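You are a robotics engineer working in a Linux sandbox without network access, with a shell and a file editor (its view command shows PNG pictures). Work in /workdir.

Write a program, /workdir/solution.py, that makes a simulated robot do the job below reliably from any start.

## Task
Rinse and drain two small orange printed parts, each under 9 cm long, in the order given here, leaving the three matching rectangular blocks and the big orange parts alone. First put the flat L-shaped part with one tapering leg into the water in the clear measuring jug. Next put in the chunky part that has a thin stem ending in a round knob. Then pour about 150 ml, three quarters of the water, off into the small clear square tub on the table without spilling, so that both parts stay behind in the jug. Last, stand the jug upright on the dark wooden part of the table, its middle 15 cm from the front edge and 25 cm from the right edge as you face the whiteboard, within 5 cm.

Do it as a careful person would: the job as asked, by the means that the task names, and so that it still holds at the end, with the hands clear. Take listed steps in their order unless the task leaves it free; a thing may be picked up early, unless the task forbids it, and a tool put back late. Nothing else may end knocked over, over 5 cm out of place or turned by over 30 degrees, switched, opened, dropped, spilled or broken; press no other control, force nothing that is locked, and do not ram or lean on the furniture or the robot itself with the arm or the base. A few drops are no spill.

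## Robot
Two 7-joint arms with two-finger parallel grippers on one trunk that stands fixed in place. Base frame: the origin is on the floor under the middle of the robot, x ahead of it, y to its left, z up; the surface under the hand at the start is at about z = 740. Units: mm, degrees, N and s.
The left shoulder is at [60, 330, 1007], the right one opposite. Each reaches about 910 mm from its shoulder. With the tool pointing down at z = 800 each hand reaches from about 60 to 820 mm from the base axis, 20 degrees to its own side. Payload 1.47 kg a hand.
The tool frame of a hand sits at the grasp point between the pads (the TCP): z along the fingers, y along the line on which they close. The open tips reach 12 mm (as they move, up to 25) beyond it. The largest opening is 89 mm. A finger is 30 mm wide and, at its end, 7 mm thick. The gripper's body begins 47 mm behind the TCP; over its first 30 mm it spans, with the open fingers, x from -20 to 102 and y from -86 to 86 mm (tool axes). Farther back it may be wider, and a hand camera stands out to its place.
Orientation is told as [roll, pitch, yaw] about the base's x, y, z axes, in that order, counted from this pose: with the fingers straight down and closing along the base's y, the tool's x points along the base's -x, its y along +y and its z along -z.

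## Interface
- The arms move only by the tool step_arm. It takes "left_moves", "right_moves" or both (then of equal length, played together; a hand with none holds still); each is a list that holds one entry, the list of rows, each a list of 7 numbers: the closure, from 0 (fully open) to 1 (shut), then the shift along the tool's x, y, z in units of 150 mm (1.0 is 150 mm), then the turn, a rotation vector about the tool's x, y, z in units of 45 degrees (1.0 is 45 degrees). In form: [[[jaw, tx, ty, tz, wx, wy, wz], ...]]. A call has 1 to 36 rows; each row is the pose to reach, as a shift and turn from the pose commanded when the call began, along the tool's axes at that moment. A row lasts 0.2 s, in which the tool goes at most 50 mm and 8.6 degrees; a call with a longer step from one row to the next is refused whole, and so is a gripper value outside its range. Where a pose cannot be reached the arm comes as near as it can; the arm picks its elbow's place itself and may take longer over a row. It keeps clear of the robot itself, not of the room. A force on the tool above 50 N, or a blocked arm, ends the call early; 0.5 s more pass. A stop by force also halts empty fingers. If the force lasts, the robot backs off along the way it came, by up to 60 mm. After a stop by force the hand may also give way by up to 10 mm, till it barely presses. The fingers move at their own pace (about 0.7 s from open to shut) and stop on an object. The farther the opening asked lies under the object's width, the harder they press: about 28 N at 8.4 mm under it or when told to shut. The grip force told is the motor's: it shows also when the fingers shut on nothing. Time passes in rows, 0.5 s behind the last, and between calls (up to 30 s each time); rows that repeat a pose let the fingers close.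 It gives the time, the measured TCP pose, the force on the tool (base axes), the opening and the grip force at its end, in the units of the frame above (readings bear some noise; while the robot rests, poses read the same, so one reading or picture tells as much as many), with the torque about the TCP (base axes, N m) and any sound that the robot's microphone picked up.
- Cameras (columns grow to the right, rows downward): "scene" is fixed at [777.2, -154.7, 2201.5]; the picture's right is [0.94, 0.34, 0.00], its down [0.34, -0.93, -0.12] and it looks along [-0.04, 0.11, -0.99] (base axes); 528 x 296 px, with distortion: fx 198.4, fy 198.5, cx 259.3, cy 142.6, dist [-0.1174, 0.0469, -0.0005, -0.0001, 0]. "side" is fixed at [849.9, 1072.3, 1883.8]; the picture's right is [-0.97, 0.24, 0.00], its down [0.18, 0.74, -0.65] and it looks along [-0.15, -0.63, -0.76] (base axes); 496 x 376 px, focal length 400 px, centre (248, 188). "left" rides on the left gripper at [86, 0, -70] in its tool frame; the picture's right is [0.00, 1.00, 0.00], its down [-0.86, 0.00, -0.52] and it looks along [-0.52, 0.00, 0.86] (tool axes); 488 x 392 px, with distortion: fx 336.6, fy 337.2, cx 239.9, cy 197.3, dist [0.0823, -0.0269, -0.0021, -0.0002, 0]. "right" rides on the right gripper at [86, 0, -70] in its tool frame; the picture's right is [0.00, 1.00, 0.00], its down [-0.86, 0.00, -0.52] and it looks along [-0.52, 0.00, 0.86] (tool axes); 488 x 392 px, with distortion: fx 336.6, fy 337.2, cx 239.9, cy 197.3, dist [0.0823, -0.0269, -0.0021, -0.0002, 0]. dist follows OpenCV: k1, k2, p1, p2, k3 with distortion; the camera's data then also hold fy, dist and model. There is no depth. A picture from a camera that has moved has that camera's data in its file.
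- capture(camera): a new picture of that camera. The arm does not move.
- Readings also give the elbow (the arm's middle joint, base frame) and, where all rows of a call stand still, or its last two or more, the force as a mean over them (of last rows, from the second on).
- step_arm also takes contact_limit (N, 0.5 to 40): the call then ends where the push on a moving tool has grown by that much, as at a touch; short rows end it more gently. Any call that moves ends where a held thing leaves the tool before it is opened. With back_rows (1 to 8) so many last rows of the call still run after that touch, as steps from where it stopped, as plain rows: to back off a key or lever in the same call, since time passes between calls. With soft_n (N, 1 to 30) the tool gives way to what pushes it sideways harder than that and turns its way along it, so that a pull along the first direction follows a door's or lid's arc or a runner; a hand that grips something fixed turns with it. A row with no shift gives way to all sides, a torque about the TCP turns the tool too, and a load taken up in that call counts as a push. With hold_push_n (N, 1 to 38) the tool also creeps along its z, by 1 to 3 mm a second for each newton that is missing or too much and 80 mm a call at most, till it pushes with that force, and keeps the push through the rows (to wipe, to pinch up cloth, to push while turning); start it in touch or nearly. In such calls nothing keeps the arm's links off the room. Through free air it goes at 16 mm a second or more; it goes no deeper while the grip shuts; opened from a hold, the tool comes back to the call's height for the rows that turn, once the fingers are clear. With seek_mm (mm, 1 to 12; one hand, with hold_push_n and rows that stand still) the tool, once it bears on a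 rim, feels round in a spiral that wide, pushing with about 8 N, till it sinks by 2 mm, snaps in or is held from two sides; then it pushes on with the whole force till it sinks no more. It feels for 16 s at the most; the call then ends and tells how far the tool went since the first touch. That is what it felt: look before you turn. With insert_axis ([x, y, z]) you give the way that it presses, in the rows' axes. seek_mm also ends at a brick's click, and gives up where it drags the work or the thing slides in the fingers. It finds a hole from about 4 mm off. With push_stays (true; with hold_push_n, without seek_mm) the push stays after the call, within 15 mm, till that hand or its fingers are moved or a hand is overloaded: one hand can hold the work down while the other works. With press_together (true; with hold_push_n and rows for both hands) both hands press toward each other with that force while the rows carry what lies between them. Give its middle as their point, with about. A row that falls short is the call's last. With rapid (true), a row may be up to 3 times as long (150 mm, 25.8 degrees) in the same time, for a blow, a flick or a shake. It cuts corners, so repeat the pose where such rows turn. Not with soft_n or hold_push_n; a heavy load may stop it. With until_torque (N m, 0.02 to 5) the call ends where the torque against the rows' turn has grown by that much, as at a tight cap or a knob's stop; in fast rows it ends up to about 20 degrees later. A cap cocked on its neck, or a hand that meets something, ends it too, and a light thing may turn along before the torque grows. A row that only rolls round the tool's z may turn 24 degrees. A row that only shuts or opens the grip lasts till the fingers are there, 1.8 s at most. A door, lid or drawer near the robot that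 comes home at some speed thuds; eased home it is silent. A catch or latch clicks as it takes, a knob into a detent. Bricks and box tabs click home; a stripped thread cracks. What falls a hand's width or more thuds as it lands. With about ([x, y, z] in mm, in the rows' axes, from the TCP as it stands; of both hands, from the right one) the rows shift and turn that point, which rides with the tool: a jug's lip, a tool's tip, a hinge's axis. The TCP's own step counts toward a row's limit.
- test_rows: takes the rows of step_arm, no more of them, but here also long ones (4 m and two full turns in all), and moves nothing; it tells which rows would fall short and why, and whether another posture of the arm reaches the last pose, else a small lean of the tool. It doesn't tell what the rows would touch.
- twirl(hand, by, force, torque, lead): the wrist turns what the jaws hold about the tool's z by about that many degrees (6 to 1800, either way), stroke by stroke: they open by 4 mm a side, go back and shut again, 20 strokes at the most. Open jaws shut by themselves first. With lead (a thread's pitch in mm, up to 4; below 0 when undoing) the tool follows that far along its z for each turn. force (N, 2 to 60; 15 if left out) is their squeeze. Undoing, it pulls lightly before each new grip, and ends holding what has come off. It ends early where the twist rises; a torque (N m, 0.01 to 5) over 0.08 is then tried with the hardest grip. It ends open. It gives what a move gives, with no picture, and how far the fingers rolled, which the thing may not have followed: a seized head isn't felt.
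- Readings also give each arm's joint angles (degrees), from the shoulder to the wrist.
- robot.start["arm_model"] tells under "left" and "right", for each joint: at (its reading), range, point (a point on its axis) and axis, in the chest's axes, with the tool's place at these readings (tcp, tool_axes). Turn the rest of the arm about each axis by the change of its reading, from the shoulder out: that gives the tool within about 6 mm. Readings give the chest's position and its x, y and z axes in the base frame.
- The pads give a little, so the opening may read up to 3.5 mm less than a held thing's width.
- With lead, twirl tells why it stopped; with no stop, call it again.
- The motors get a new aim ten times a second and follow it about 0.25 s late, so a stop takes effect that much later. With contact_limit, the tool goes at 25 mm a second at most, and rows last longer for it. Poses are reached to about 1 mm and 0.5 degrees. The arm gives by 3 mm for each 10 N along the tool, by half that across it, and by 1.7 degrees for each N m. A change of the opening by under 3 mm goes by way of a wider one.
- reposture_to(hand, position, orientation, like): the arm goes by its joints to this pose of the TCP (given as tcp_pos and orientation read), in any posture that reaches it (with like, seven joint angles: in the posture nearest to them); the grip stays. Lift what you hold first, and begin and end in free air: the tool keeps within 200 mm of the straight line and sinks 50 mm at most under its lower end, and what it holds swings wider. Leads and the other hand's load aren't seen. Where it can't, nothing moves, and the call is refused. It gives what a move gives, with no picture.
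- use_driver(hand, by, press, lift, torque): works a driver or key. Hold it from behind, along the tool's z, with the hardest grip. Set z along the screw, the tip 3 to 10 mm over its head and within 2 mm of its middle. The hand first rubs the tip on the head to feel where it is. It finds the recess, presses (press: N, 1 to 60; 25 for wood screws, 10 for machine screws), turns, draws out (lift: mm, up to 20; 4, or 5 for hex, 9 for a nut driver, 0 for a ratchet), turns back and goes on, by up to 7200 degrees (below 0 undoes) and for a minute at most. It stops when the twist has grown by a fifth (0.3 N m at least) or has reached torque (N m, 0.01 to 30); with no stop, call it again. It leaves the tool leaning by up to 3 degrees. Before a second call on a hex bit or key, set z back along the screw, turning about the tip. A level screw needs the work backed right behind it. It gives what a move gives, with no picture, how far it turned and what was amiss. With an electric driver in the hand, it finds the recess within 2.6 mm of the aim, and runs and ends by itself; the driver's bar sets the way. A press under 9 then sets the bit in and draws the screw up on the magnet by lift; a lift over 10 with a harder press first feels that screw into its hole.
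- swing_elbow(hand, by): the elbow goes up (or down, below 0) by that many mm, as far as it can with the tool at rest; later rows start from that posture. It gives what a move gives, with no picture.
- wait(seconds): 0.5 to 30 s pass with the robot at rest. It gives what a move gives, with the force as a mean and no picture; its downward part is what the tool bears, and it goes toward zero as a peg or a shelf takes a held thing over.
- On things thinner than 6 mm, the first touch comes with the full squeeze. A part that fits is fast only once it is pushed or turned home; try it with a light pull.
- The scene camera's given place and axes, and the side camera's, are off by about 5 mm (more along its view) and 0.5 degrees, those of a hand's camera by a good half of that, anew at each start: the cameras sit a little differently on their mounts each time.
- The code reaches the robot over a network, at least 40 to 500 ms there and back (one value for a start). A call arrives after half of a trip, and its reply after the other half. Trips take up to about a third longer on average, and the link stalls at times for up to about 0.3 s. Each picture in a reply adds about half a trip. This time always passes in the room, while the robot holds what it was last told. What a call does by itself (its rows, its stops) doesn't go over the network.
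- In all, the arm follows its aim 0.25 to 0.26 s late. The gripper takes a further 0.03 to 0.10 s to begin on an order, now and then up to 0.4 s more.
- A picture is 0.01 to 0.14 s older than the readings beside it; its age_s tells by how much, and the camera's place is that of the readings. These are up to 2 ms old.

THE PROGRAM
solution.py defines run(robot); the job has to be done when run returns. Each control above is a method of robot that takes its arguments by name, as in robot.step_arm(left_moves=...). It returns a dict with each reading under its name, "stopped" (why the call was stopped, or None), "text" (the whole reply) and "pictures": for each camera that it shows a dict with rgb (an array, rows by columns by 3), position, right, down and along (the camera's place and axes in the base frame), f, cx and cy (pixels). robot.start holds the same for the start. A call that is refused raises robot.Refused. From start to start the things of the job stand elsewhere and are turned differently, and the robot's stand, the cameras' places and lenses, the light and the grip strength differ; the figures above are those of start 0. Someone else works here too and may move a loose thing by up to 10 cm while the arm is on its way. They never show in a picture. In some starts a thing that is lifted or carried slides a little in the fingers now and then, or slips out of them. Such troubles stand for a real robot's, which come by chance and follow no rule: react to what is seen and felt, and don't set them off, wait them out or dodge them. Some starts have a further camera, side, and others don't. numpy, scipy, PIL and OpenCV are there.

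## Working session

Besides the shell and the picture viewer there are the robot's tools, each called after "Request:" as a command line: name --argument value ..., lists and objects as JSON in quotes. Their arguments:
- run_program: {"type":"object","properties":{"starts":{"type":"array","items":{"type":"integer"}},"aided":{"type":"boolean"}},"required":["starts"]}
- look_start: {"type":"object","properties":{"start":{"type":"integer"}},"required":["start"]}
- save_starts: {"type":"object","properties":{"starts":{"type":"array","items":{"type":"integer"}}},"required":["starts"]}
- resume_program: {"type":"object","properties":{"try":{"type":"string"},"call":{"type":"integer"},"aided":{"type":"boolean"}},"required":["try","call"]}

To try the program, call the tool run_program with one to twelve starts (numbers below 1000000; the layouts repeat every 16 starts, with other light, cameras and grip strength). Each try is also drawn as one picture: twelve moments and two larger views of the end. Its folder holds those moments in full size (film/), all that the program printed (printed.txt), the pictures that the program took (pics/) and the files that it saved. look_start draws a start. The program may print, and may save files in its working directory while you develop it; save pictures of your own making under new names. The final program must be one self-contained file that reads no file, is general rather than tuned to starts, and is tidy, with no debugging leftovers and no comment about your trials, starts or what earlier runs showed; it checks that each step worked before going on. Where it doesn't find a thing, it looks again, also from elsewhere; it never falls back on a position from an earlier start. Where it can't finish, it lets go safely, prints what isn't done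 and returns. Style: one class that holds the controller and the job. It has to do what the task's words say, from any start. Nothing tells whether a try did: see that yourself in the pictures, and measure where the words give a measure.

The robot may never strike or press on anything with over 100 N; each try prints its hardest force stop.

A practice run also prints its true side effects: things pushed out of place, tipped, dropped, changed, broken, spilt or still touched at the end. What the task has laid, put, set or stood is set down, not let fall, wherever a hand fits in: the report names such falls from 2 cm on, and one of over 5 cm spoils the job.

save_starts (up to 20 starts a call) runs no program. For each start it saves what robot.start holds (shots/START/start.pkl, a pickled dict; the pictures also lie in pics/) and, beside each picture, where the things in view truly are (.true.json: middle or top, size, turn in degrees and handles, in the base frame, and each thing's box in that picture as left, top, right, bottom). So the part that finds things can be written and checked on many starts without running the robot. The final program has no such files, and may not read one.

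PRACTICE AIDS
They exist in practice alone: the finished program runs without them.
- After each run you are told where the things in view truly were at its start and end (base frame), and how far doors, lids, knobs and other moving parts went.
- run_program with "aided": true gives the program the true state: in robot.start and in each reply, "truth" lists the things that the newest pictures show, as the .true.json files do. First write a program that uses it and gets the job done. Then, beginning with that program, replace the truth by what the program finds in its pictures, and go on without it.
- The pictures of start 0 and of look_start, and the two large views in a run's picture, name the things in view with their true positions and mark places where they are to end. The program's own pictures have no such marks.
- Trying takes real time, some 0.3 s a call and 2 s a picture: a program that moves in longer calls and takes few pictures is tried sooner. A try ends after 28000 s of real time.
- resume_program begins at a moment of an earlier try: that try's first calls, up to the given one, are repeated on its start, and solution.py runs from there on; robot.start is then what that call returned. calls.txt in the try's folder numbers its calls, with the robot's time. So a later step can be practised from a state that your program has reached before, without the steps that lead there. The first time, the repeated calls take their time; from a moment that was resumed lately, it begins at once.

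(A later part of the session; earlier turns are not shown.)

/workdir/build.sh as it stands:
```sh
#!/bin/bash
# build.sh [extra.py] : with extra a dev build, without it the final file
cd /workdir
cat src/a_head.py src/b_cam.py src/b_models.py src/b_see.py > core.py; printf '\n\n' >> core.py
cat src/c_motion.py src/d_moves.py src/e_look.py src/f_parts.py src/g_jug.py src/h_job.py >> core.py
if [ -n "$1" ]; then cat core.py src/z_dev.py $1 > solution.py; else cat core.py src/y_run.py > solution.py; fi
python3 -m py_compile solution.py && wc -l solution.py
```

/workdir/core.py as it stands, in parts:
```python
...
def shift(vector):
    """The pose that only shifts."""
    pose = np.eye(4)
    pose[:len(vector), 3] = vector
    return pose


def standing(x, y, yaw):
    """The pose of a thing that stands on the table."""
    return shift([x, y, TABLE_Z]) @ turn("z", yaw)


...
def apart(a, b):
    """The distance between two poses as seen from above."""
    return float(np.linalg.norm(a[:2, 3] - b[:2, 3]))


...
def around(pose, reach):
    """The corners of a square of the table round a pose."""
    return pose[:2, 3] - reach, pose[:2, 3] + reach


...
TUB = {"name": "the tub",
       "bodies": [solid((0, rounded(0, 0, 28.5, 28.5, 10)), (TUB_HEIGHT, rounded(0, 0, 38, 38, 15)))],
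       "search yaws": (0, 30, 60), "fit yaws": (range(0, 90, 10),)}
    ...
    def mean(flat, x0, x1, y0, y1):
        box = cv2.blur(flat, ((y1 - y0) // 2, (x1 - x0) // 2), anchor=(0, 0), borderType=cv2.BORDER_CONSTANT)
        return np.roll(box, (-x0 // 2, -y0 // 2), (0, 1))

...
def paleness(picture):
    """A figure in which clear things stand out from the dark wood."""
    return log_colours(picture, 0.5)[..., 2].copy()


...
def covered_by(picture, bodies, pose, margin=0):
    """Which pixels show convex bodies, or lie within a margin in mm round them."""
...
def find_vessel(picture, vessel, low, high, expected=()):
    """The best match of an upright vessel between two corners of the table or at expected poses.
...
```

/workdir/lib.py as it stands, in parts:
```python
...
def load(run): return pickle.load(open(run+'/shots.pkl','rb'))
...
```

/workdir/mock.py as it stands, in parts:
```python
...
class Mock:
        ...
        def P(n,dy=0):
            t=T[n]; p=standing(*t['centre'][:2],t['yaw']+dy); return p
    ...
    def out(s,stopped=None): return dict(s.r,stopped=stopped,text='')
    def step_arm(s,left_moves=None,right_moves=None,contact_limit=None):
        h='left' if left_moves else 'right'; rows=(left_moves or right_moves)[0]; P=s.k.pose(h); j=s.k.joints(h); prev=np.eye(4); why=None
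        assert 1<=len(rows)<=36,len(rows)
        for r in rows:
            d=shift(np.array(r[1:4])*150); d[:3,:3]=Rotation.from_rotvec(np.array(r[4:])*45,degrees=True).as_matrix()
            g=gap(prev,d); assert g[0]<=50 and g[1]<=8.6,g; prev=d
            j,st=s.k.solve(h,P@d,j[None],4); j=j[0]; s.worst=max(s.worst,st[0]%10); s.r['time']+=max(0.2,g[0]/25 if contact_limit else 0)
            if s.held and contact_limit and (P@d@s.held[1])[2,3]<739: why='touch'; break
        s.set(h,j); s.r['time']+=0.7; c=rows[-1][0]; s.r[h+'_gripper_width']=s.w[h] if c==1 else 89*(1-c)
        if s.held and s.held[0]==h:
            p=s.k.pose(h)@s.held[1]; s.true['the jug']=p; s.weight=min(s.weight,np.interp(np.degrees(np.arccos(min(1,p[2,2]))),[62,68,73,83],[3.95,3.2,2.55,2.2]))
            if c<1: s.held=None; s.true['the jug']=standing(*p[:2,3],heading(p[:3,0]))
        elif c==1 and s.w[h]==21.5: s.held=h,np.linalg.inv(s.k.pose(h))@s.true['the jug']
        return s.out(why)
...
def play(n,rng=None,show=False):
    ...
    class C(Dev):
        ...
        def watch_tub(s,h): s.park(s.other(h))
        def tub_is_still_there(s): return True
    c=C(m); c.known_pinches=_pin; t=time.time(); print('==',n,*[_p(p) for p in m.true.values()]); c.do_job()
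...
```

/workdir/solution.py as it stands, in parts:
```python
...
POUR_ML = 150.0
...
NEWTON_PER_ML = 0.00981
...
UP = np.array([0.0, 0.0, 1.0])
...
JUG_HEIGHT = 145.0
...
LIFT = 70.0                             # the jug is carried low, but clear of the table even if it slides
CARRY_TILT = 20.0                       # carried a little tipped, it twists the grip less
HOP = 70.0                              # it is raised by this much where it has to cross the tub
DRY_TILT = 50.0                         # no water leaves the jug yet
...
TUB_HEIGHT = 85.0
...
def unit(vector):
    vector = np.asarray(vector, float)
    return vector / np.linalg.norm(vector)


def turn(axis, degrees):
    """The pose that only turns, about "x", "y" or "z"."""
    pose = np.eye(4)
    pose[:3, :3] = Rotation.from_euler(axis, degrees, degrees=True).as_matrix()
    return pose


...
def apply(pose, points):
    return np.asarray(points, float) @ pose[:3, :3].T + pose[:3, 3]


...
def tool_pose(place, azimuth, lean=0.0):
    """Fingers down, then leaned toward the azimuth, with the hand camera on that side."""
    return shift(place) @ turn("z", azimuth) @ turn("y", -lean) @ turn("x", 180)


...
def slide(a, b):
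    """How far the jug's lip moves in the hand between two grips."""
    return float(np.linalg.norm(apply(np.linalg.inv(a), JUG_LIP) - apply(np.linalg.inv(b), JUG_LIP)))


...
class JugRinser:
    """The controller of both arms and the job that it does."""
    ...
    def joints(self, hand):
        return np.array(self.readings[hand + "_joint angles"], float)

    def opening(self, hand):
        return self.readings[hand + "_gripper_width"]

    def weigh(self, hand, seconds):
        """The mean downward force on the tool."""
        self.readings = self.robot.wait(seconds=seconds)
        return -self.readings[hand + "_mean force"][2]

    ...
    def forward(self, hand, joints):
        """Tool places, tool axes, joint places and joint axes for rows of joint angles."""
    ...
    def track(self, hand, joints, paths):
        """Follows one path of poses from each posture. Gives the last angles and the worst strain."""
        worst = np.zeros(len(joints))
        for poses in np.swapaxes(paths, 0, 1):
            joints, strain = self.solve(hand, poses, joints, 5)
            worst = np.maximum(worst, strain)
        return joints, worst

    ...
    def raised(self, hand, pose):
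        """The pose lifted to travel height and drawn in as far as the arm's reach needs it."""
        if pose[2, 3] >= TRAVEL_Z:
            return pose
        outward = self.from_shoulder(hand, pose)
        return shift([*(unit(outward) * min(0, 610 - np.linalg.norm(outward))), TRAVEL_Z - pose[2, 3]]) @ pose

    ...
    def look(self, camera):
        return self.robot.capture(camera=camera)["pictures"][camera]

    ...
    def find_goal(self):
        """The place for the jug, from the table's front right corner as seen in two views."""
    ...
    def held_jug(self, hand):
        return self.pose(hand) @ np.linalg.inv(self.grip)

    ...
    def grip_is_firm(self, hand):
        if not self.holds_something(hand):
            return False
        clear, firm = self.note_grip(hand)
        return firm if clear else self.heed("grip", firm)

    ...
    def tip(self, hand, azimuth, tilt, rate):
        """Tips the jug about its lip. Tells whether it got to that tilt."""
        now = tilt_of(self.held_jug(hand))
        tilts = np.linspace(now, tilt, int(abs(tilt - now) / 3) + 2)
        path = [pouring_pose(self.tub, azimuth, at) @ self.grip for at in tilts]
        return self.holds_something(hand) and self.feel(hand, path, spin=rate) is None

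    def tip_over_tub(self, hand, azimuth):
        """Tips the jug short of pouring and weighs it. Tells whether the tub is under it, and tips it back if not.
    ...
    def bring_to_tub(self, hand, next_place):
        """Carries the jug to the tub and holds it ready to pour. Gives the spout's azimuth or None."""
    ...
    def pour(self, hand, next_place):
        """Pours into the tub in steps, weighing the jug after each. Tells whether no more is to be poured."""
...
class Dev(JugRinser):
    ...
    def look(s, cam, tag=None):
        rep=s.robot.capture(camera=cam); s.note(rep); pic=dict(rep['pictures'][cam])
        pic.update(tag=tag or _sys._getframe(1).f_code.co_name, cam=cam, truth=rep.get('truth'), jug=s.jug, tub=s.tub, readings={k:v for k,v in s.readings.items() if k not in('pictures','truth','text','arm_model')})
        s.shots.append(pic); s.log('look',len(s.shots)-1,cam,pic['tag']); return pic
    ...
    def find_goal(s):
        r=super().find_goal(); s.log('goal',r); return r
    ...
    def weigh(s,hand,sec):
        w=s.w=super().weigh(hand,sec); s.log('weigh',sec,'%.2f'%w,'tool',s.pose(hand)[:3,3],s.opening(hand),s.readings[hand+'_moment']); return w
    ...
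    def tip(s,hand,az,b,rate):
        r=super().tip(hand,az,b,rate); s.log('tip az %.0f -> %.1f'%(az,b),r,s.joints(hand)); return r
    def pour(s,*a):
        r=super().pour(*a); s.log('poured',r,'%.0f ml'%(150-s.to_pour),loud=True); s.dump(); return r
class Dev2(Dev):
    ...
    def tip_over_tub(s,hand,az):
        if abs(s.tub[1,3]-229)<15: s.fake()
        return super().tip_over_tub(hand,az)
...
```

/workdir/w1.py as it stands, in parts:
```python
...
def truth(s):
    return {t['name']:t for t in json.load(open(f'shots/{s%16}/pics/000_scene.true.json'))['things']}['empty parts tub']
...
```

```bash
cd /workdir && ./build.sh && awk -F/ '$1>=190 && $1<=360' runs/036_start87/log.txt | grep -v "^ \|reposture\|watchers" | cut -c1-230
```

```text
1317 solution.py
190/190 look 19 right look_down
190/190 locate the tub (450 116 15) area 0
190/190 tub (450 116 15) {'jug': 0, 'tub': 0, 'grip': 0}
193/193 look 20 right look_down
193/194 locate the jug (479 -11 90) area 3687
193/197 hold (array([ 420., -166.]), 'left', array([-69.,   0., 124.]), array([ 43.,  31.,   6.,  80.,  -9.,  76., -39.])) 2s
201/202 look 21 right watch_tub
201/203 look 22 scene watch_tub
201/203 look 23 side watch_tub
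212/214 look 24 left <genexpr>
212/215 still there True
221/225 look 25 left take_jug
227/235 weigh 1.5 3.96 tool [480. -80. 878.] 21.2 [-0.26, 0.01, 0.01]
230/243 take True 21.2
230/246 look 26 left note_grip
230/247 grip True (-69 124 8) slide 0 support 0.91 tilt 19.8 true 20
230/253 look 27 right tub_is_still_there
230/255 look 28 scene tub_is_still_there
230/256 look 29 side tub_is_still_there
230/257 tub there False
230/257 poured False 0 ml
230/258 look 30 left note_grip
230/259 grip True (-69 124 8) slide 0 support 0.91 tilt 19.8 true 20
239/276 look 31 left note_grip
239/277 grip True (-69 124 8) slide 0 support 0.92 tilt 0.6 true 1
243/282 look 32 left note_grip
243/283 grip True (-69 124 8) slide 0 support 0.93 tilt 0.1 true 0
247/288 STOP left [479. -80. 865.] [-0.8, 0.1, -2.8] w 21.2 21.2 stopped in row 10 (left hand): the force on the tool changed by as much as was asked; the commanded pose now l []
247/288 lowered True [479. -11. 741.]
256/296 look 33 left look_down
256/297 locate the tub (452 116 15) area 0
256/297 tub (452 116 15) {'jug': 0, 'tub': 1, 'grip': 0}
259/299 look 34 left look_down
259/300 locate the jug (478 -4 90) area 4146
259/303 hold (array([ 420., -166.]), 'left', array([-69.,   0., 124.]), array([ 42.,  30.,   6.,  82.,  -9.,  75., -39.])) 3s
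259/306 look 35 right watch_tub
259/306 look 36 scene watch_tub
259/307 look 37 side watch_tub
272/313 look 38 left <genexpr>
272/314 still there True
281/322 look 39 left take_jug
287/334 weigh 1.5 -0.06 tool [478. -73. 880.] 21.7 [-0.04, -0.05, 0.02]
287/335 look 40 left note_grip
287/335 grip True (-69 138 8) slide 13 support 0.84 tilt 0.6 true 0
291/341 look 41 left note_grip
291/342 grip True (-69 138 8) slide 13 support 0.93 tilt 0.1 true 0
294/347 look 42 left note_grip
294/348 grip True (-69 138 8) slide 13 support 0.93 tilt 0.2 true 0
298/352 STOP left [477. -73. 880.] [-1.1, 0.5, -1.8] w 21.7 21.7 stopped in row 10 (left hand): the force on the tool changed by as much as was asked; the commanded pose now l []
298/352 lowered True [477.  -3. 742.]
303/357 take False 88.7
308/360 look 43 left look_down
308/361 locate the tub (452 116 15) area 0
308/361 tub (452 116 15) {'jug': 0, 'tub': 1, 'grip': 0}
310/364 look 44 left look_down
310/365 locate the jug (475 -0 90) area 3980
310/367 hold (array([ 420., -166.]), 'left', array([-69.,   0., 124.]), array([ 42.,  29.,   6.,  83.,  -8.,  75., -40.])) 3s
310/370 look 45 right watch_tub
310/371 look 46 scene watch_tub
310/372 look 47 side watch_tub
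324/377 look 48 left <genexpr>
324/378 still there True
332/386 look 49 left take_jug
338/395 weigh 1.5 3.87 tool [477. -69. 878.] 21.2 [-0.31, 0.01, 0.01]
341/400 take True 21.2
341/402 look 50 left note_grip
341/403 grip True (-69 124 8) slide 0 support 0.91 tilt 20.0 true 20
341/407 look 51 right tub_is_still_there
341/411 look 52 side tub_is_still_there
341/411 tub there True
346/433 STOP left [454. -65. 975.] [0.4, -0.3, 0.1] w 21.2 0.0 stopped in row 10 (left hand): the held thing left the tool; the commanded pose is now the measured one []
346/433 poured False 0 ml
346/433 lowered False [453. -43. 835.]
348/439 TRUTH printed pivot arm [478.0, -96.0, 768.0] -103.0 -> [470.0, -91.0, 768.0] -131.0 167
354/453 look 53 left look_down
358/457 look 54 left look_down
358/458 locate the tub (433 251 48) area 0
358/458 tub (433 251 48) {'jug': 0, 'tub': 0, 'grip': 0}
```

View /workdir/runs/036_start87/film.png

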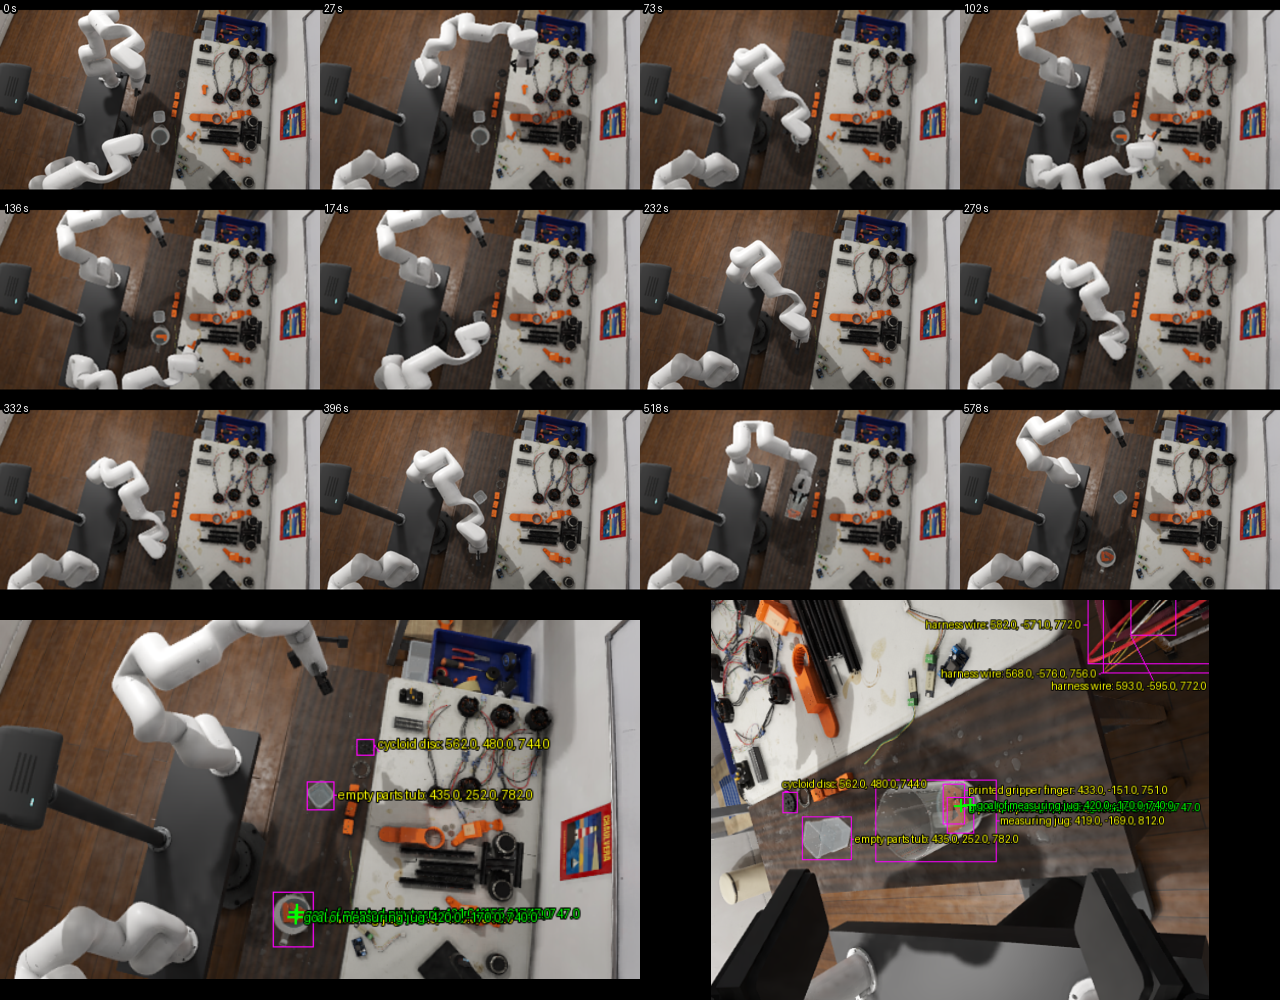

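```bash
cd /workdir && grep -h "TRUTH empty" runs/*/log.txt | head; cat > w3.py <<'EOF'
from w1 import *
def ref(p,pose):
    f=paleness(p); inside=covered_by(p,TUB['bodies'],pose); ring=covered_by(p,TUB['bodies'],pose,30)&~inside
    return np.median(f[inside]),np.percentile(f[ring],35)
def bare(p,pose,level): return np.mean(paleness(p)[covered_by(p,TUB['bodies'],pose)]<level)
def job(r):
    seq=[]
    if r.endswith('pkl'):
        try: S=pickle.load(open(r,'rb'))
        except Exception: return []
        t=None
        for i,s in enumerate(S):
            t=next((x for x in s.get('truth') or [] if x['name']=='empty parts tub'),t)
            if t and s['tag'] in('watch_tub','sight_tub','tub_is_still_there'): seq.append((f"{r[5:-10]}:{i}{s['cam']}",s['cam'],s,t,s['tag'][0]=='w'))
    else:
        t=truth(int(r.split('start')[1]))
        for f in sorted(glob.glob(r+'/pics/*.png')):
            p=load(f)
            if '/000_' not in f and (f.endswith('e.png') or (abs(abs(p['position'][1])-560)<12 and abs(p['position'][2]-1230)<12)): seq.append((r[5:]+':'+f.split('/')[-1][:-4],f.split('_')[-1],p,t,False))
    W={}; out=[]
    for name,cam,p,t,first in seq:
        tub=standing(*t['centre'][:2],t['yaw'])
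        if first or cam not in W:
            sup,pose=find_vessel(p,TUB,*around(tub,50)); W[cam]=(pose,ref(p,pose)) if sup>0.42 and apart(pose,tub)<35 else None
        elif W[cam]:
            e,(a,b)=W[cam]; sup,pose=find_vessel(p,TUB,*around(e,130),[e]); ok=sup>0.55 and apart(pose,e)<10
            out.append((name,ok,a-b,bare(p,e,(a+b)/2),[bare(p,shift([*d,0])@e,(a+b)/2) for d in ((-30,0),(0,30),(-60,0),(0,60))]))
    return out
if __name__=='__main__':
    runs=sorted(glob.glob('runs/02[89]*/shots.pkl')+glob.glob('runs/036*/shots.pkl'))+[d[:-5] for d in sorted(glob.glob('runs/03[25]_*/pics'))]
    with Pool(2) as P: R=[x for o in P.map(job,runs,1) for x in o]
    np.set_printoptions(precision=2,suppress=True,linewidth=170); q=[0,5,25,50,75,90,95,100]
    print(len(R),'contrast',np.percentile([r[2] for r in R],q)); print('in place',np.percentile([r[3] for r in R if r[1]],q)); print('hidden',sum(not r[1] for r in R),np.percentile([r[3] for r in R if not r[1]],q))
    print('shifted, visible\n',np.percentile([r[4] for r in R if r[1]],q,axis=0).T)
    print([(r[0],round(float(r[3]),2)) for r in sorted((r for r in R if not r[1]),key=lambda r:-r[3])[:10]])
    print([(r[0][4:],int(r[1]),round(float(r[3]),2)) for r in R if '035_start87' in r[0]])
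EOF
time OMP_NUM_THREADS=1 OPENBLAS_NUM_THREADS=1 timeout 550 python3 w3.py
```

```text
322 contrast [0.45 0.56 0.65 0.95 1.26 1.38 1.39 1.42]
in place [0.   0.01 0.02 0.04 0.05 0.08 0.1  0.26]
hidden 111 [0.   0.   0.09 0.2  0.34 0.54 0.6  0.8 ]
shifted, visible
 [[0.   0.09 0.34 0.41 0.42 0.44 0.45 0.59]
 [0.   0.11 0.28 0.3  0.37 0.42 0.44 0.49]
 [0.01 0.15 0.64 0.75 0.77 0.82 0.85 0.85]
 [0.   0.19 0.48 0.54 0.7  0.77 0.79 0.8 ]]
[('029_start62:23right', 0.8), ('035_start94:113_right', 0.75), ('035_start101:133_right', 0.71), ('036_start87:52side', 0.7), ('032_start85:181_right', 0.64), ('036_start87:29side', 0.62), ('035_start101:095_right', 0.58), ('035_start87:101_side', 0.57), ('035_start87:152_side', 0.56), ('035_start87:111_side', 0.56)]
[('start87:099_right', 0, 0.27), ('start87:100_scene', 0, 0.0), ('start87:101_side', 0, 0.57), ('start87:105_right', 0, 0.41), ('start87:106_scene', 0, 0.01), ('start87:107_side', 0, 0.23), ('start87:109_right', 0, 0.26), ('start87:110_scene', 0, 0.0), ('start87:111_side', 0, 0.56), ('start87:128_right', 1, 0.03), ('start87:129_scene', 0, 0.0), ('start87:130_side', 1, 0.02), ('start87:142_right', 0, 0.31), ('start87:143_side', 0, 0.56), ('start87:148_right', 0, 0.39), ('start87:149_side', 0, 0.3), ('start87:151_right', 0, 0.31), ('start87:152_side', 0, 0.56), ('start87:169_right', 1, 0.03), ('start87:170_scene', 0, 0.0), ('start87:171_side', 1, 0.02), ('start87:183_right', 0, 0.33), ('start87:184_side', 0, 0.54), ('start87:188_right', 0, 0.4), ('start87:189_side', 0, 0.32), ('start87:194_right', 0, 0.28), ('start87:195_side', 0, 0.24)]
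real	0m58.383s
user	1m49.109s
sys	0m2.694s
```

```bash
cd /workdir && cat > ed.py <<'EOF'
import glob
def edit(*pairs):
    for a,b in pairs:
        key=a[0] if isinstance(a,tuple) else a
        fs=[p for p in sorted(glob.glob('/workdir/src/*.py')) if key in open(p).read()]
        assert len(fs)==1,(key,fs); s=open(fs[0]).read()
        if isinstance(a,tuple): i=s.index(a[0]); a=s[i:s.index(a[1],i)]
        assert s.count(a)==1,a; open(fs[0],'w').write(s.replace(a,b))
EOF
python3 - <<'EOF'
from ed import edit
edit(
(('    def tub_is_still_there(self):','    def find_goal('),'''    def is_in_sight(self, hand, picture, tub):
        """Tells whether a camera looks clear past an arm and the jug in its hand at a pose of the tub."""
        chain = [*self.forward(hand, self.joints(hand)[None])[2][0], self.pose(hand)[:3, 3],
                 *apply(self.held_jug(hand), [JUG_HEIGHT * UP, 0 * UP])]
        links = np.linspace(chain[:-1], chain[1:], 10) - picture["position"]
        sight = unit(apply(tub, TUB_HEIGHT / 2 * UP) - picture["position"])
        return np.linalg.norm(np.cross(links, sight), axis=-1).min() > 90

    def tub_is_still_there(self, hand):
        """Asks the watching cameras. The tub is in doubt if none sees it in place and one with a clear view differs.

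        The check is overruled once it has twice raised a false alarm.
        """
        self.tub_in_doubt = missed = False
        for camera, expected in self.watchers.items():
            picture = self.look(camera)
            support, pose = find_vessel(picture, TUB, *around(expected, 130), [expected])
            if support > 0.55 and apart(pose, expected) < 10:
                return True
            places = [expected, pose] if support > 0.55 else [expected]
            missed = missed or any(self.is_in_sight(hand, picture, place) for place in places)
        self.tub_in_doubt = missed and self.alarms["tub"] < 2
        return not self.tub_in_doubt

'''),
(('    def tip_over_tub(self','    def bring_to_tub('),''),
('        """Carries the jug to the tub and holds it ready to pour. Gives the spout\'s azimuth or None."""','        """Carries the jug to the tub, tips it short of pouring and weighs it. Gives the spout\'s azimuth or None."""'),
('self.grip_is_firm(hand) and self.tub_is_still_there())','self.grip_is_firm(hand) and self.tub_is_still_there(hand))'),
('''        if self.tip_over_tub(hand, azimuth):
            return azimuth
''','''        if self.tub_is_still_there(hand):
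            if self.tip(hand, azimuth, DRY_TILT, 10.0):
                self.drained_weight = self.drained_weight or self.weigh(hand, 20.0) - POUR_ML * NEWTON_PER_ML
                if self.tub_is_still_there(hand):
                    return azimuth
            self.tip(hand, azimuth, CARRY_TILT, 12.0)
'''),
(('def lifted(jug):','def slide('),'''def off_tub(jug, tub):
    """A pose of the jug, shifted as far as is needed to give the tub a wide berth."""
    return shift(unit(jug[:2, 3] - tub[:2, 3]) * max(0.0, TUB_BERTH - apart(jug, tub))) @ jug


def lifted(jug, tub):
    """The pose in which the jug is carried, over one in which it stands."""
    return off_tub(shift(LIFT * UP) @ jug @ turn("y", CARRY_TILT), tub)


'''),
('TUB_HEIGHT = 85.0\n','TUB_HEIGHT = 85.0\nTUB_BERTH = 158.0                       # the carried jug keeps this far from the tub, middle to middle\n'),
('[lifted(end), end]','[lifted(end, self.tub), end]'),
('''            path = np.array([[self.raised(hand, before), before, self.jug @ grip, lifted(self.jug) @ grip]])''','''            path = np.array([[self.raised(hand, before), before, self.jug @ grip, lifted(self.jug, self.tub) @ grip]])'''),
('end, lifted(self.jug), place)','end, lifted(self.jug, self.tub), place)'),
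('[lifted(self.jug)], speed','[lifted(self.jug, self.tub)], speed'),
(('            crosses = min(','        ends, strain = self.track(hand, np.tile'),'''            nearest = min(apart(pose, self.tub) for pose in line[1:-1])
            line = [off_tub(pose, self.tub) if nearest > 100 else shift(HOP * UP) @ pose for pose in line]
            costs.append(cost + abs(swing) / 900 + np.interp(nearest, [100, 150], [0.6, 0]))
            paths.append([start, *line, *last])
'''),
('''    def tub_is_still_there(s):
        r=super().tub_is_still_there();''','''    def tub_is_still_there(s,hand):
        r=super().tub_is_still_there(hand);'''))
EOF
sed -i 's/def tub_is_still_there(s): return True/def tub_is_still_there(s,h): return True/' mock.py
./build.sh; awk 'length>120' solution.py; grep -n "lifted(" solution.py
cat > w4.py <<'EOF'
from w1 import *
class Rb: pass
def dist(c,hand,picture,tub):
    chain=[*c.forward(hand,c.joints(hand)[None])[2][0],c.pose(hand)[:3,3],*apply(c.held_jug(hand),[JUG_HEIGHT*UP,0*UP])]
    links=np.linspace(chain[:-1],chain[1:],10)-picture["position"]
    return np.linalg.norm(np.cross(links,unit(apply(tub,TUB_HEIGHT/2*UP)-picture["position"])),axis=-1).min()
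def job(r):
    try: S=pickle.load(open(r,'rb'))
    except Exception: return []
    rb=Rb(); rb.start=pickle.load(open(f"shots/{int(r.split('start')[1].split('/')[0])%16}/start.pkl",'rb')); c=JugRinser(rb); c.grip=tool_pose((-69,0,124),180,-8)
    W={}; out=[]; t=None
    for i,s in enumerate(S):
        t=next((x for x in s.get('truth') or [] if x['name']=='empty parts tub'),t); c.grip=s.get('grip',c.grip); c.readings=s['readings']; cam=s['cam']
        if not t: continue
        tub=standing(*t['centre'][:2],t['yaw'])
        if s['tag']=='watch_tub':
            sup,pose=find_vessel(s,TUB,*around(tub,50)); W[cam]=(pose,sup) if sup>0.42 and apart(pose,tub)<35 else None
        elif s['tag'] in('sight_tub','tub_is_still_there') and W.get(cam):
            e,s0=W[cam]; hand='left' if c.opening('left')<30 else 'right'
            sup,pose=find_vessel(s,TUB,*around(e,130),[e]); out.append((f'{r[5:-10]}:{i}{cam}',sup>0.55 and apart(pose,e)<10,dist(c,hand,s,e),sup,dist(c,hand,s,pose),s0,apart(pose,e)))
    return out
if __name__=='__main__':
    with Pool(2) as P: R=[x for o in P.map(job,sorted(glob.glob('runs/0[23]*/shots.pkl')+glob.glob('runs/01[89]*/shots.pkl')),1) for x in o]
    q=[0,5,25,50,75,90,95,100]; print(len(R),np.percentile([r[2] for r in R if r[1]],q).round(),np.percentile([r[2] for r in R if not r[1]],q).round())
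    for r in sorted((r for r in R if not r[1]),key=lambda r:-r[2])[:8]: print(r[0],np.round(r[2:],2))
    print('elsewhere')
    for r in sorted((r for r in R if not r[1] and r[3]>0.5),key=lambda r:-r[4])[:8]: print(r[0],np.round(r[2:],2))
EOF
time OMP_NUM_THREADS=1 OPENBLAS_NUM_THREADS=1 timeout 550 python3 w4.py
```

```text
1323 solution.py
167:def lifted(jug, tub):
1067:            return 10 * crowded + askew / 30, [lifted(end, self.tub), end]
1090:            path = np.array([[self.raised(hand, before), before, self.jug @ grip, lifted(self.jug, self.tub) @ grip]])
1108:                worst = max(strain, plan_on(hand, grip, end, lifted(self.jug, self.tub), place)[0])
1132:            if self.weigh(hand, 1.5) > 1.2 and self.carry(hand, [lifted(self.jug, self.tub)], speed=80.0):
189 [  9.  42.  97. 136. 168. 242. 255. 297.] [ 2.  3.  9. 33. 45. 56. 59. 67.]
029_start62:29right [66.55  0.54 67.69  0.77  1.49]
024_start38:40left [59.78  0.53 60.57  0.86  1.15]
029_start61:31right [59.59  0.55 60.81  0.63  1.57]
036_start87:67scene [58.55  0.52 57.53  0.5   3.82]
024_start0:28scene [ 57.84   0.7    3.98   0.79 157.85]
024_start24:29left [56.14  0.49 56.37  0.85  1.6 ]
036_start89:51scene [55.84  0.54 53.35  0.76  3.37]
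029_start65:30right [55.16  0.54 56.16  0.73  1.42]
elsewhere
018_start25:28scene [ 44.84   0.59  68.49   0.8  108.63]
029_start62:29right [66.55  0.54 67.69  0.77  1.49]
029_start61:31right [59.59  0.55 60.81  0.63  1.57]
024_start38:40left [59.78  0.53 60.57  0.86  1.15]
036_start87:67scene [58.55  0.52 57.53  0.5   3.82]
029_start65:30right [55.16  0.54 56.16  0.73  1.42]
029_start65:32right [53.63  0.55 54.92  0.73  1.55]
028_start61:45right [54.17  0.51 54.88  0.68  1.4 ]
real	0m34.047s
user	1m2.664s
sys	0m1.388s
```

```bash
cd /workdir && export OMP_NUM_THREADS=1 OPENBLAS_NUM_THREADS=1; (python3 mock.py all > m_a.txt 2>&1 &  python3 mock.py 100 118 > m_b.txt 2>&1; wait); for f in m_a.txt m_b.txt; do grep -c "job is done" $f; grep -i "stopped\|Error\|Not done" $f; awk '/^==/{n=$2;h=0} /hold/{h++} /tip az/{az=$4} /end /{printf "%s:h%d,az%s,w%s  ",n,h,az,$7}' $f; echo; done
```

```text
16
0:h1,az90,w0.35  1:h1,az70,w0.40  2:h1,az150,w0.32  3:h1,az150,w0.70  4:h1,az115,w0.36  5:h2,az90,w0.29  6:h1,az110,w0.58  7:h1,az70,w0.36  8:h1,az128,w0.40  9:h1,az70,w0.34  10:h1,az150,w0.33  11:h1,az70,w0.34  12:h1,az70,w0.36  13:h1,az67,w0.31  14:h1,az-118,w1.48  15:h1,az130,w0.37  
18
4:h1,az118,w0.35  5:h1,az153,w0.37  6:h1,az136,w0.32  7:h1,az78,w0.68  8:h1,az125,w0.51  9:h1,az58,w0.37  10:h1,az160,w0.89  11:h1,az70,w0.35  12:h1,az59,w0.37  13:h1,az67,w0.73  14:h2,az-121,w0.85  15:h1,az110,w0.41  0:h1,az74,w0.33  1:h1,az62,w0.62  2:h1,az125,w0.35  3:h1,az134,w0.28  4:h1,az72,w0.32  5:h3,az78,w1.45  
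```

```bash
cd /workdir && export OMP_NUM_THREADS=1 OPENBLAS_NUM_THREADS=1; awk '/^==/{n=$2;h=0} /hold/{h++} /tip az/{az=$4} /end /{printf "%s:h%d,az%s,w%s  ",n,h,az,$7}' m_all.txt; echo; sed -i 's/s.worst=max(s.worst,st\[0\]%10);/s.worst=max(s.worst,st[0]%10); (os.environ.get("V") and st[0]%10>0.9 and print("   t",round(s.r["time"]),h,(P@d)[:3,3],j,"%.2f"%st[0]));/' mock.py; V=1 python3 mock.py move tub 0 0 0 14; V=1 python3 mock.py 117 118
```

```text
0:h1,az90,w0.35  1:h1,az70,w0.34  2:h1,az-30,w0.32  3:h1,az-50,w0.51  4:h1,az-65,w0.36  5:h1,az-70,w0.84  6:h1,az110,w0.49  7:h1,az50,w0.33  8:h1,az-72,w0.40  9:h1,az90,w0.38  10:h1,az-30,w0.33  11:h1,az70,w0.34  12:h1,az70,w0.36  13:h1,az-113,w0.48  14:h1,az-58,w0.43  15:h1,az130,w0.37  
== 14 (418 -133 -118) (398 228 -49) (663 214 150) (632 -116 12)
   t 265 left [ 326. -310.  897.] [ 59.  62.  32.  37. -34.  89. -60.] 0.91
   t 265 left [ 325. -311.  895.] [ 60.  63.  32.  36. -35.  90. -60.] 0.97
   t 265 left [ 324. -311.  894.] [ 61.  63.  32.  35. -35.  90. -60.] 1.01
   t 266 left [ 324. -311.  893.] [ 60.  63.  32.  35. -35.  90. -60.] 0.99
   t 266 left [ 324. -311.  890.] [ 60.  63.  32.  36. -35.  89. -60.] 0.97
   t 267 left [ 324. -311.  886.] [ 60.  63.  32.  37. -35.  89. -59.] 0.93
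   t 272 left [ 321. -314.  886.] [ 61.  64.  32.  35. -35.  89. -59.] 0.99
   t 272 left [ 320. -315.  896.] [ 62.  65.  31.  31. -35.  92. -60.] 1.16
   t 272 left [ 319. -316.  906.] [ 65.  68.  30.  23. -35.  95. -62.] 1.44
   t 273 left [ 318. -316.  913.] [ 66.  67.  28.  22. -33.  96. -63.] 1.48
   t 273 left [ 318. -317.  918.] [ 66.  67.  25.  22. -30.  96. -63.] 11.47
   t 273 left [ 318. -317.  921.] [ 67.  66.  22.  23. -28.  96. -64.] 11.47
   t 274 left [ 317. -315.  920.] [ 67.  66.  22.  23. -28.  96. -64.] 1.47
   t 275 left [ 314. -308.  928.] [ 63.  60.  26.  33. -29.  93. -61.] 1.07
The job is done. By weight, 146 ml were poured off.
  131 hold (array([ 370., -270.]), 'left', array([-69.,   0., 124.]), array([  2.,  23.,  46., 102., -10.,  60., 113.])) 3s
  167 tip az -118 -> 50.0 True [-31. -30.  46. 147. -26.  47.  92.]
  251 poured True 146 ml
  end 289 s, cpu 9, worst 1.48 [ 0. -0.]
== 5 (523 -151 98) (419 276 66) (676 121 -89) (675 -221 147)
   t 296 left [ 409. -278.  949.] [ 55.  56.  -0.  37.  17.  86. -89.] 0.91
   t 297 left [ 409. -279.  949.] [ 55.  56.  -1.  38.  17.  86. -88.] 0.91
   t 297 left [ 408. -280.  947.] [ 55.  56.  -1.  38.  17.  86. -88.] 0.90
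   t 298 left [ 398. -287.  933.] [ 59.  57.  -3.  38.  14.  85. -86.] 0.90
   t 298 left [ 396. -289.  929.] [ 59.  57.  -4.  37.  13.  85. -85.] 0.91
   t 298 left [ 394. -291.  925.] [ 60.  58.  -4.  37.  12.  85. -85.] 0.93
   t 298 left [ 391. -293.  922.] [ 61.  58.  -5.  36.  11.  85. -84.] 0.95
   t 299 left [ 389. -295.  918.] [ 62.  59.  -5.  36.  10.  85. -83.] 0.98
   t 299 left [ 386. -297.  914.] [ 63.  60.  -6.  35.   9.  85. -82.] 1.02
   t 299 left [ 384. -299.  911.] [ 64.  61.  -6.  33.   8.  86. -82.] 1.07
   t 299 left [ 381. -300.  907.] [ 64.  62.  -7.  31.   8.  86. -81.] 1.13
   t 299 left [ 379. -302.  903.] [ 65.  64.  -7.  29.   7.  87. -80.] 1.22
   t 300 left [ 377. -304.  900.] [ 66.  66.  -8.  26.   6.  89. -79.] 1.35
   t 300 left [ 375. -306.  897.] [ 66.  68.  -8.  23.   5.  90. -79.] 1.44
   t 300 left [ 374. -307.  895.] [ 66.  68.  -8.  23.   5.  90. -78.] 1.45
   t 300 left [ 373. -307.  894.] [ 66.  68.  -8.  23.   5.  90. -78.] 1.45
   t 301 left [ 373. -306.  893.] [ 66.  68.  -8.  23.   5.  90. -78.] 1.45
   t 301 left [ 373. -307.  890.] [ 66.  68.  -8.  23.   5.  89. -78.] 1.45
   t 301 left [ 373. -307.  886.] [ 66.  69.  -8.  23.   5.  89. -78.] 1.44
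   t 302 left [ 373. -307.  883.] [ 67.  69.  -8.  24.   5.  89. -78.] 1.42
   t 302 left [ 373. -307.  880.] [ 67.  68.  -8.  26.   5.  87. -78.] 1.33
   t 302 left [ 373. -307.  879.] [ 67.  66.  -8.  29.   5.  86. -78.] 1.23
   t 303 left [ 373. -307.  878.] [ 67.  66.  -8.  29.   5.  86. -79.] 1.22
   t 303 left [ 373. -307.  877.] [ 67.  66.  -9.  30.   5.  85. -79.] 1.19
   t 303 left [ 373. -307.  875.] [ 67.  65.  -9.  31.   5.  85. -79.] 1.16
   t 304 left [ 373. -307.  873.] [ 67.  65.  -9.  32.   5.  84. -79.] 1.12
   t 304 left [ 373. -307.  871.] [ 67.  65.  -9.  33.   5.  83. -79.] 1.09
   t 304 left [ 373. -307.  868.] [ 67.  65.  -9.  34.   5.  83. -79.] 1.05
   t 304 left [ 373. -307.  866.] [ 68.  64.  -9.  34.   5.  82. -79.] 1.03
   t 304 left [ 373. -307.  864.] [ 68.  64.  -9.  35.   5.  82. -79.] 1.00
   t 305 left [ 373. -307.  861.] [ 68.  64.  -9.  36.   5.  81. -79.] 0.98
   t 305 left [ 373. -307.  861.] [ 68.  64.  -9.  36.   5.  81. -79.] 0.98
   t 306 left [ 373. -307.  864.] [ 68.  64.  -9.  35.   5.  82. -79.] 1.00
   t 307 left [ 373. -308.  869.] [ 67.  65.  -9.  33.   5.  83. -79.] 1.06
   t 307 left [ 372. -308.  876.] [ 67.  66.  -9.  30.   5.  85. -78.] 1.18
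   t 307 left [ 372. -308.  886.] [ 67.  68.  -8.  24.   5.  89. -78.] 1.40
   t 307 left [ 372. -308.  896.] [ 67.  68.  -8.  23.   4.  90. -78.] 1.45
   t 307 left [ 371. -309.  906.] [ 67.  67.  -7.  23.   4.  90. -78.] 11.44
   t 308 left [ 371. -309.  914.] [ 67.  65.  -7.  26.   3.  89. -78.] 11.35
   t 308 left [ 371. -309.  919.] [ 67.  62.  -6.  30.   3.  88. -78.] 11.19
   t 308 left [ 370. -309.  921.] [ 67.  62.  -6.  30.   3.  88. -78.] 11.17
   t 309 left [ 367. -302.  919.] [ 67.  62.  -6.  30.   3.  88. -78.] 1.17
The job is done. By weight, 146 ml were poured off.
  131 hold None 1s
  131 hold (array([430.,   0., 180.]), 'right', array([-69.,   0., 124.]), array([ 16.,   5.,  -8., 117.,  10.,  58.,  85.])) 0s
  176 hold (array([ 420., -270.]), 'left', array([-67.,   0., 124.]), array([40., 21.,  2., 95., -1., 68.,  0.])) 2s
  209 tip az 78 -> 50.0 True [  42.  -18.  -38.  141.   39.   66. -116.]
  292 poured True 146 ml
  end 323 s, cpu 11, worst 1.45 [ 0. -0.]
```

```bash
cd /workdir && ./build.sh && cp solution.py final_037.py && rm -rf src_v9 && cp -r src src_v9 && grep -c "class " solution.py
```

```text
1323 solution.py
1
```

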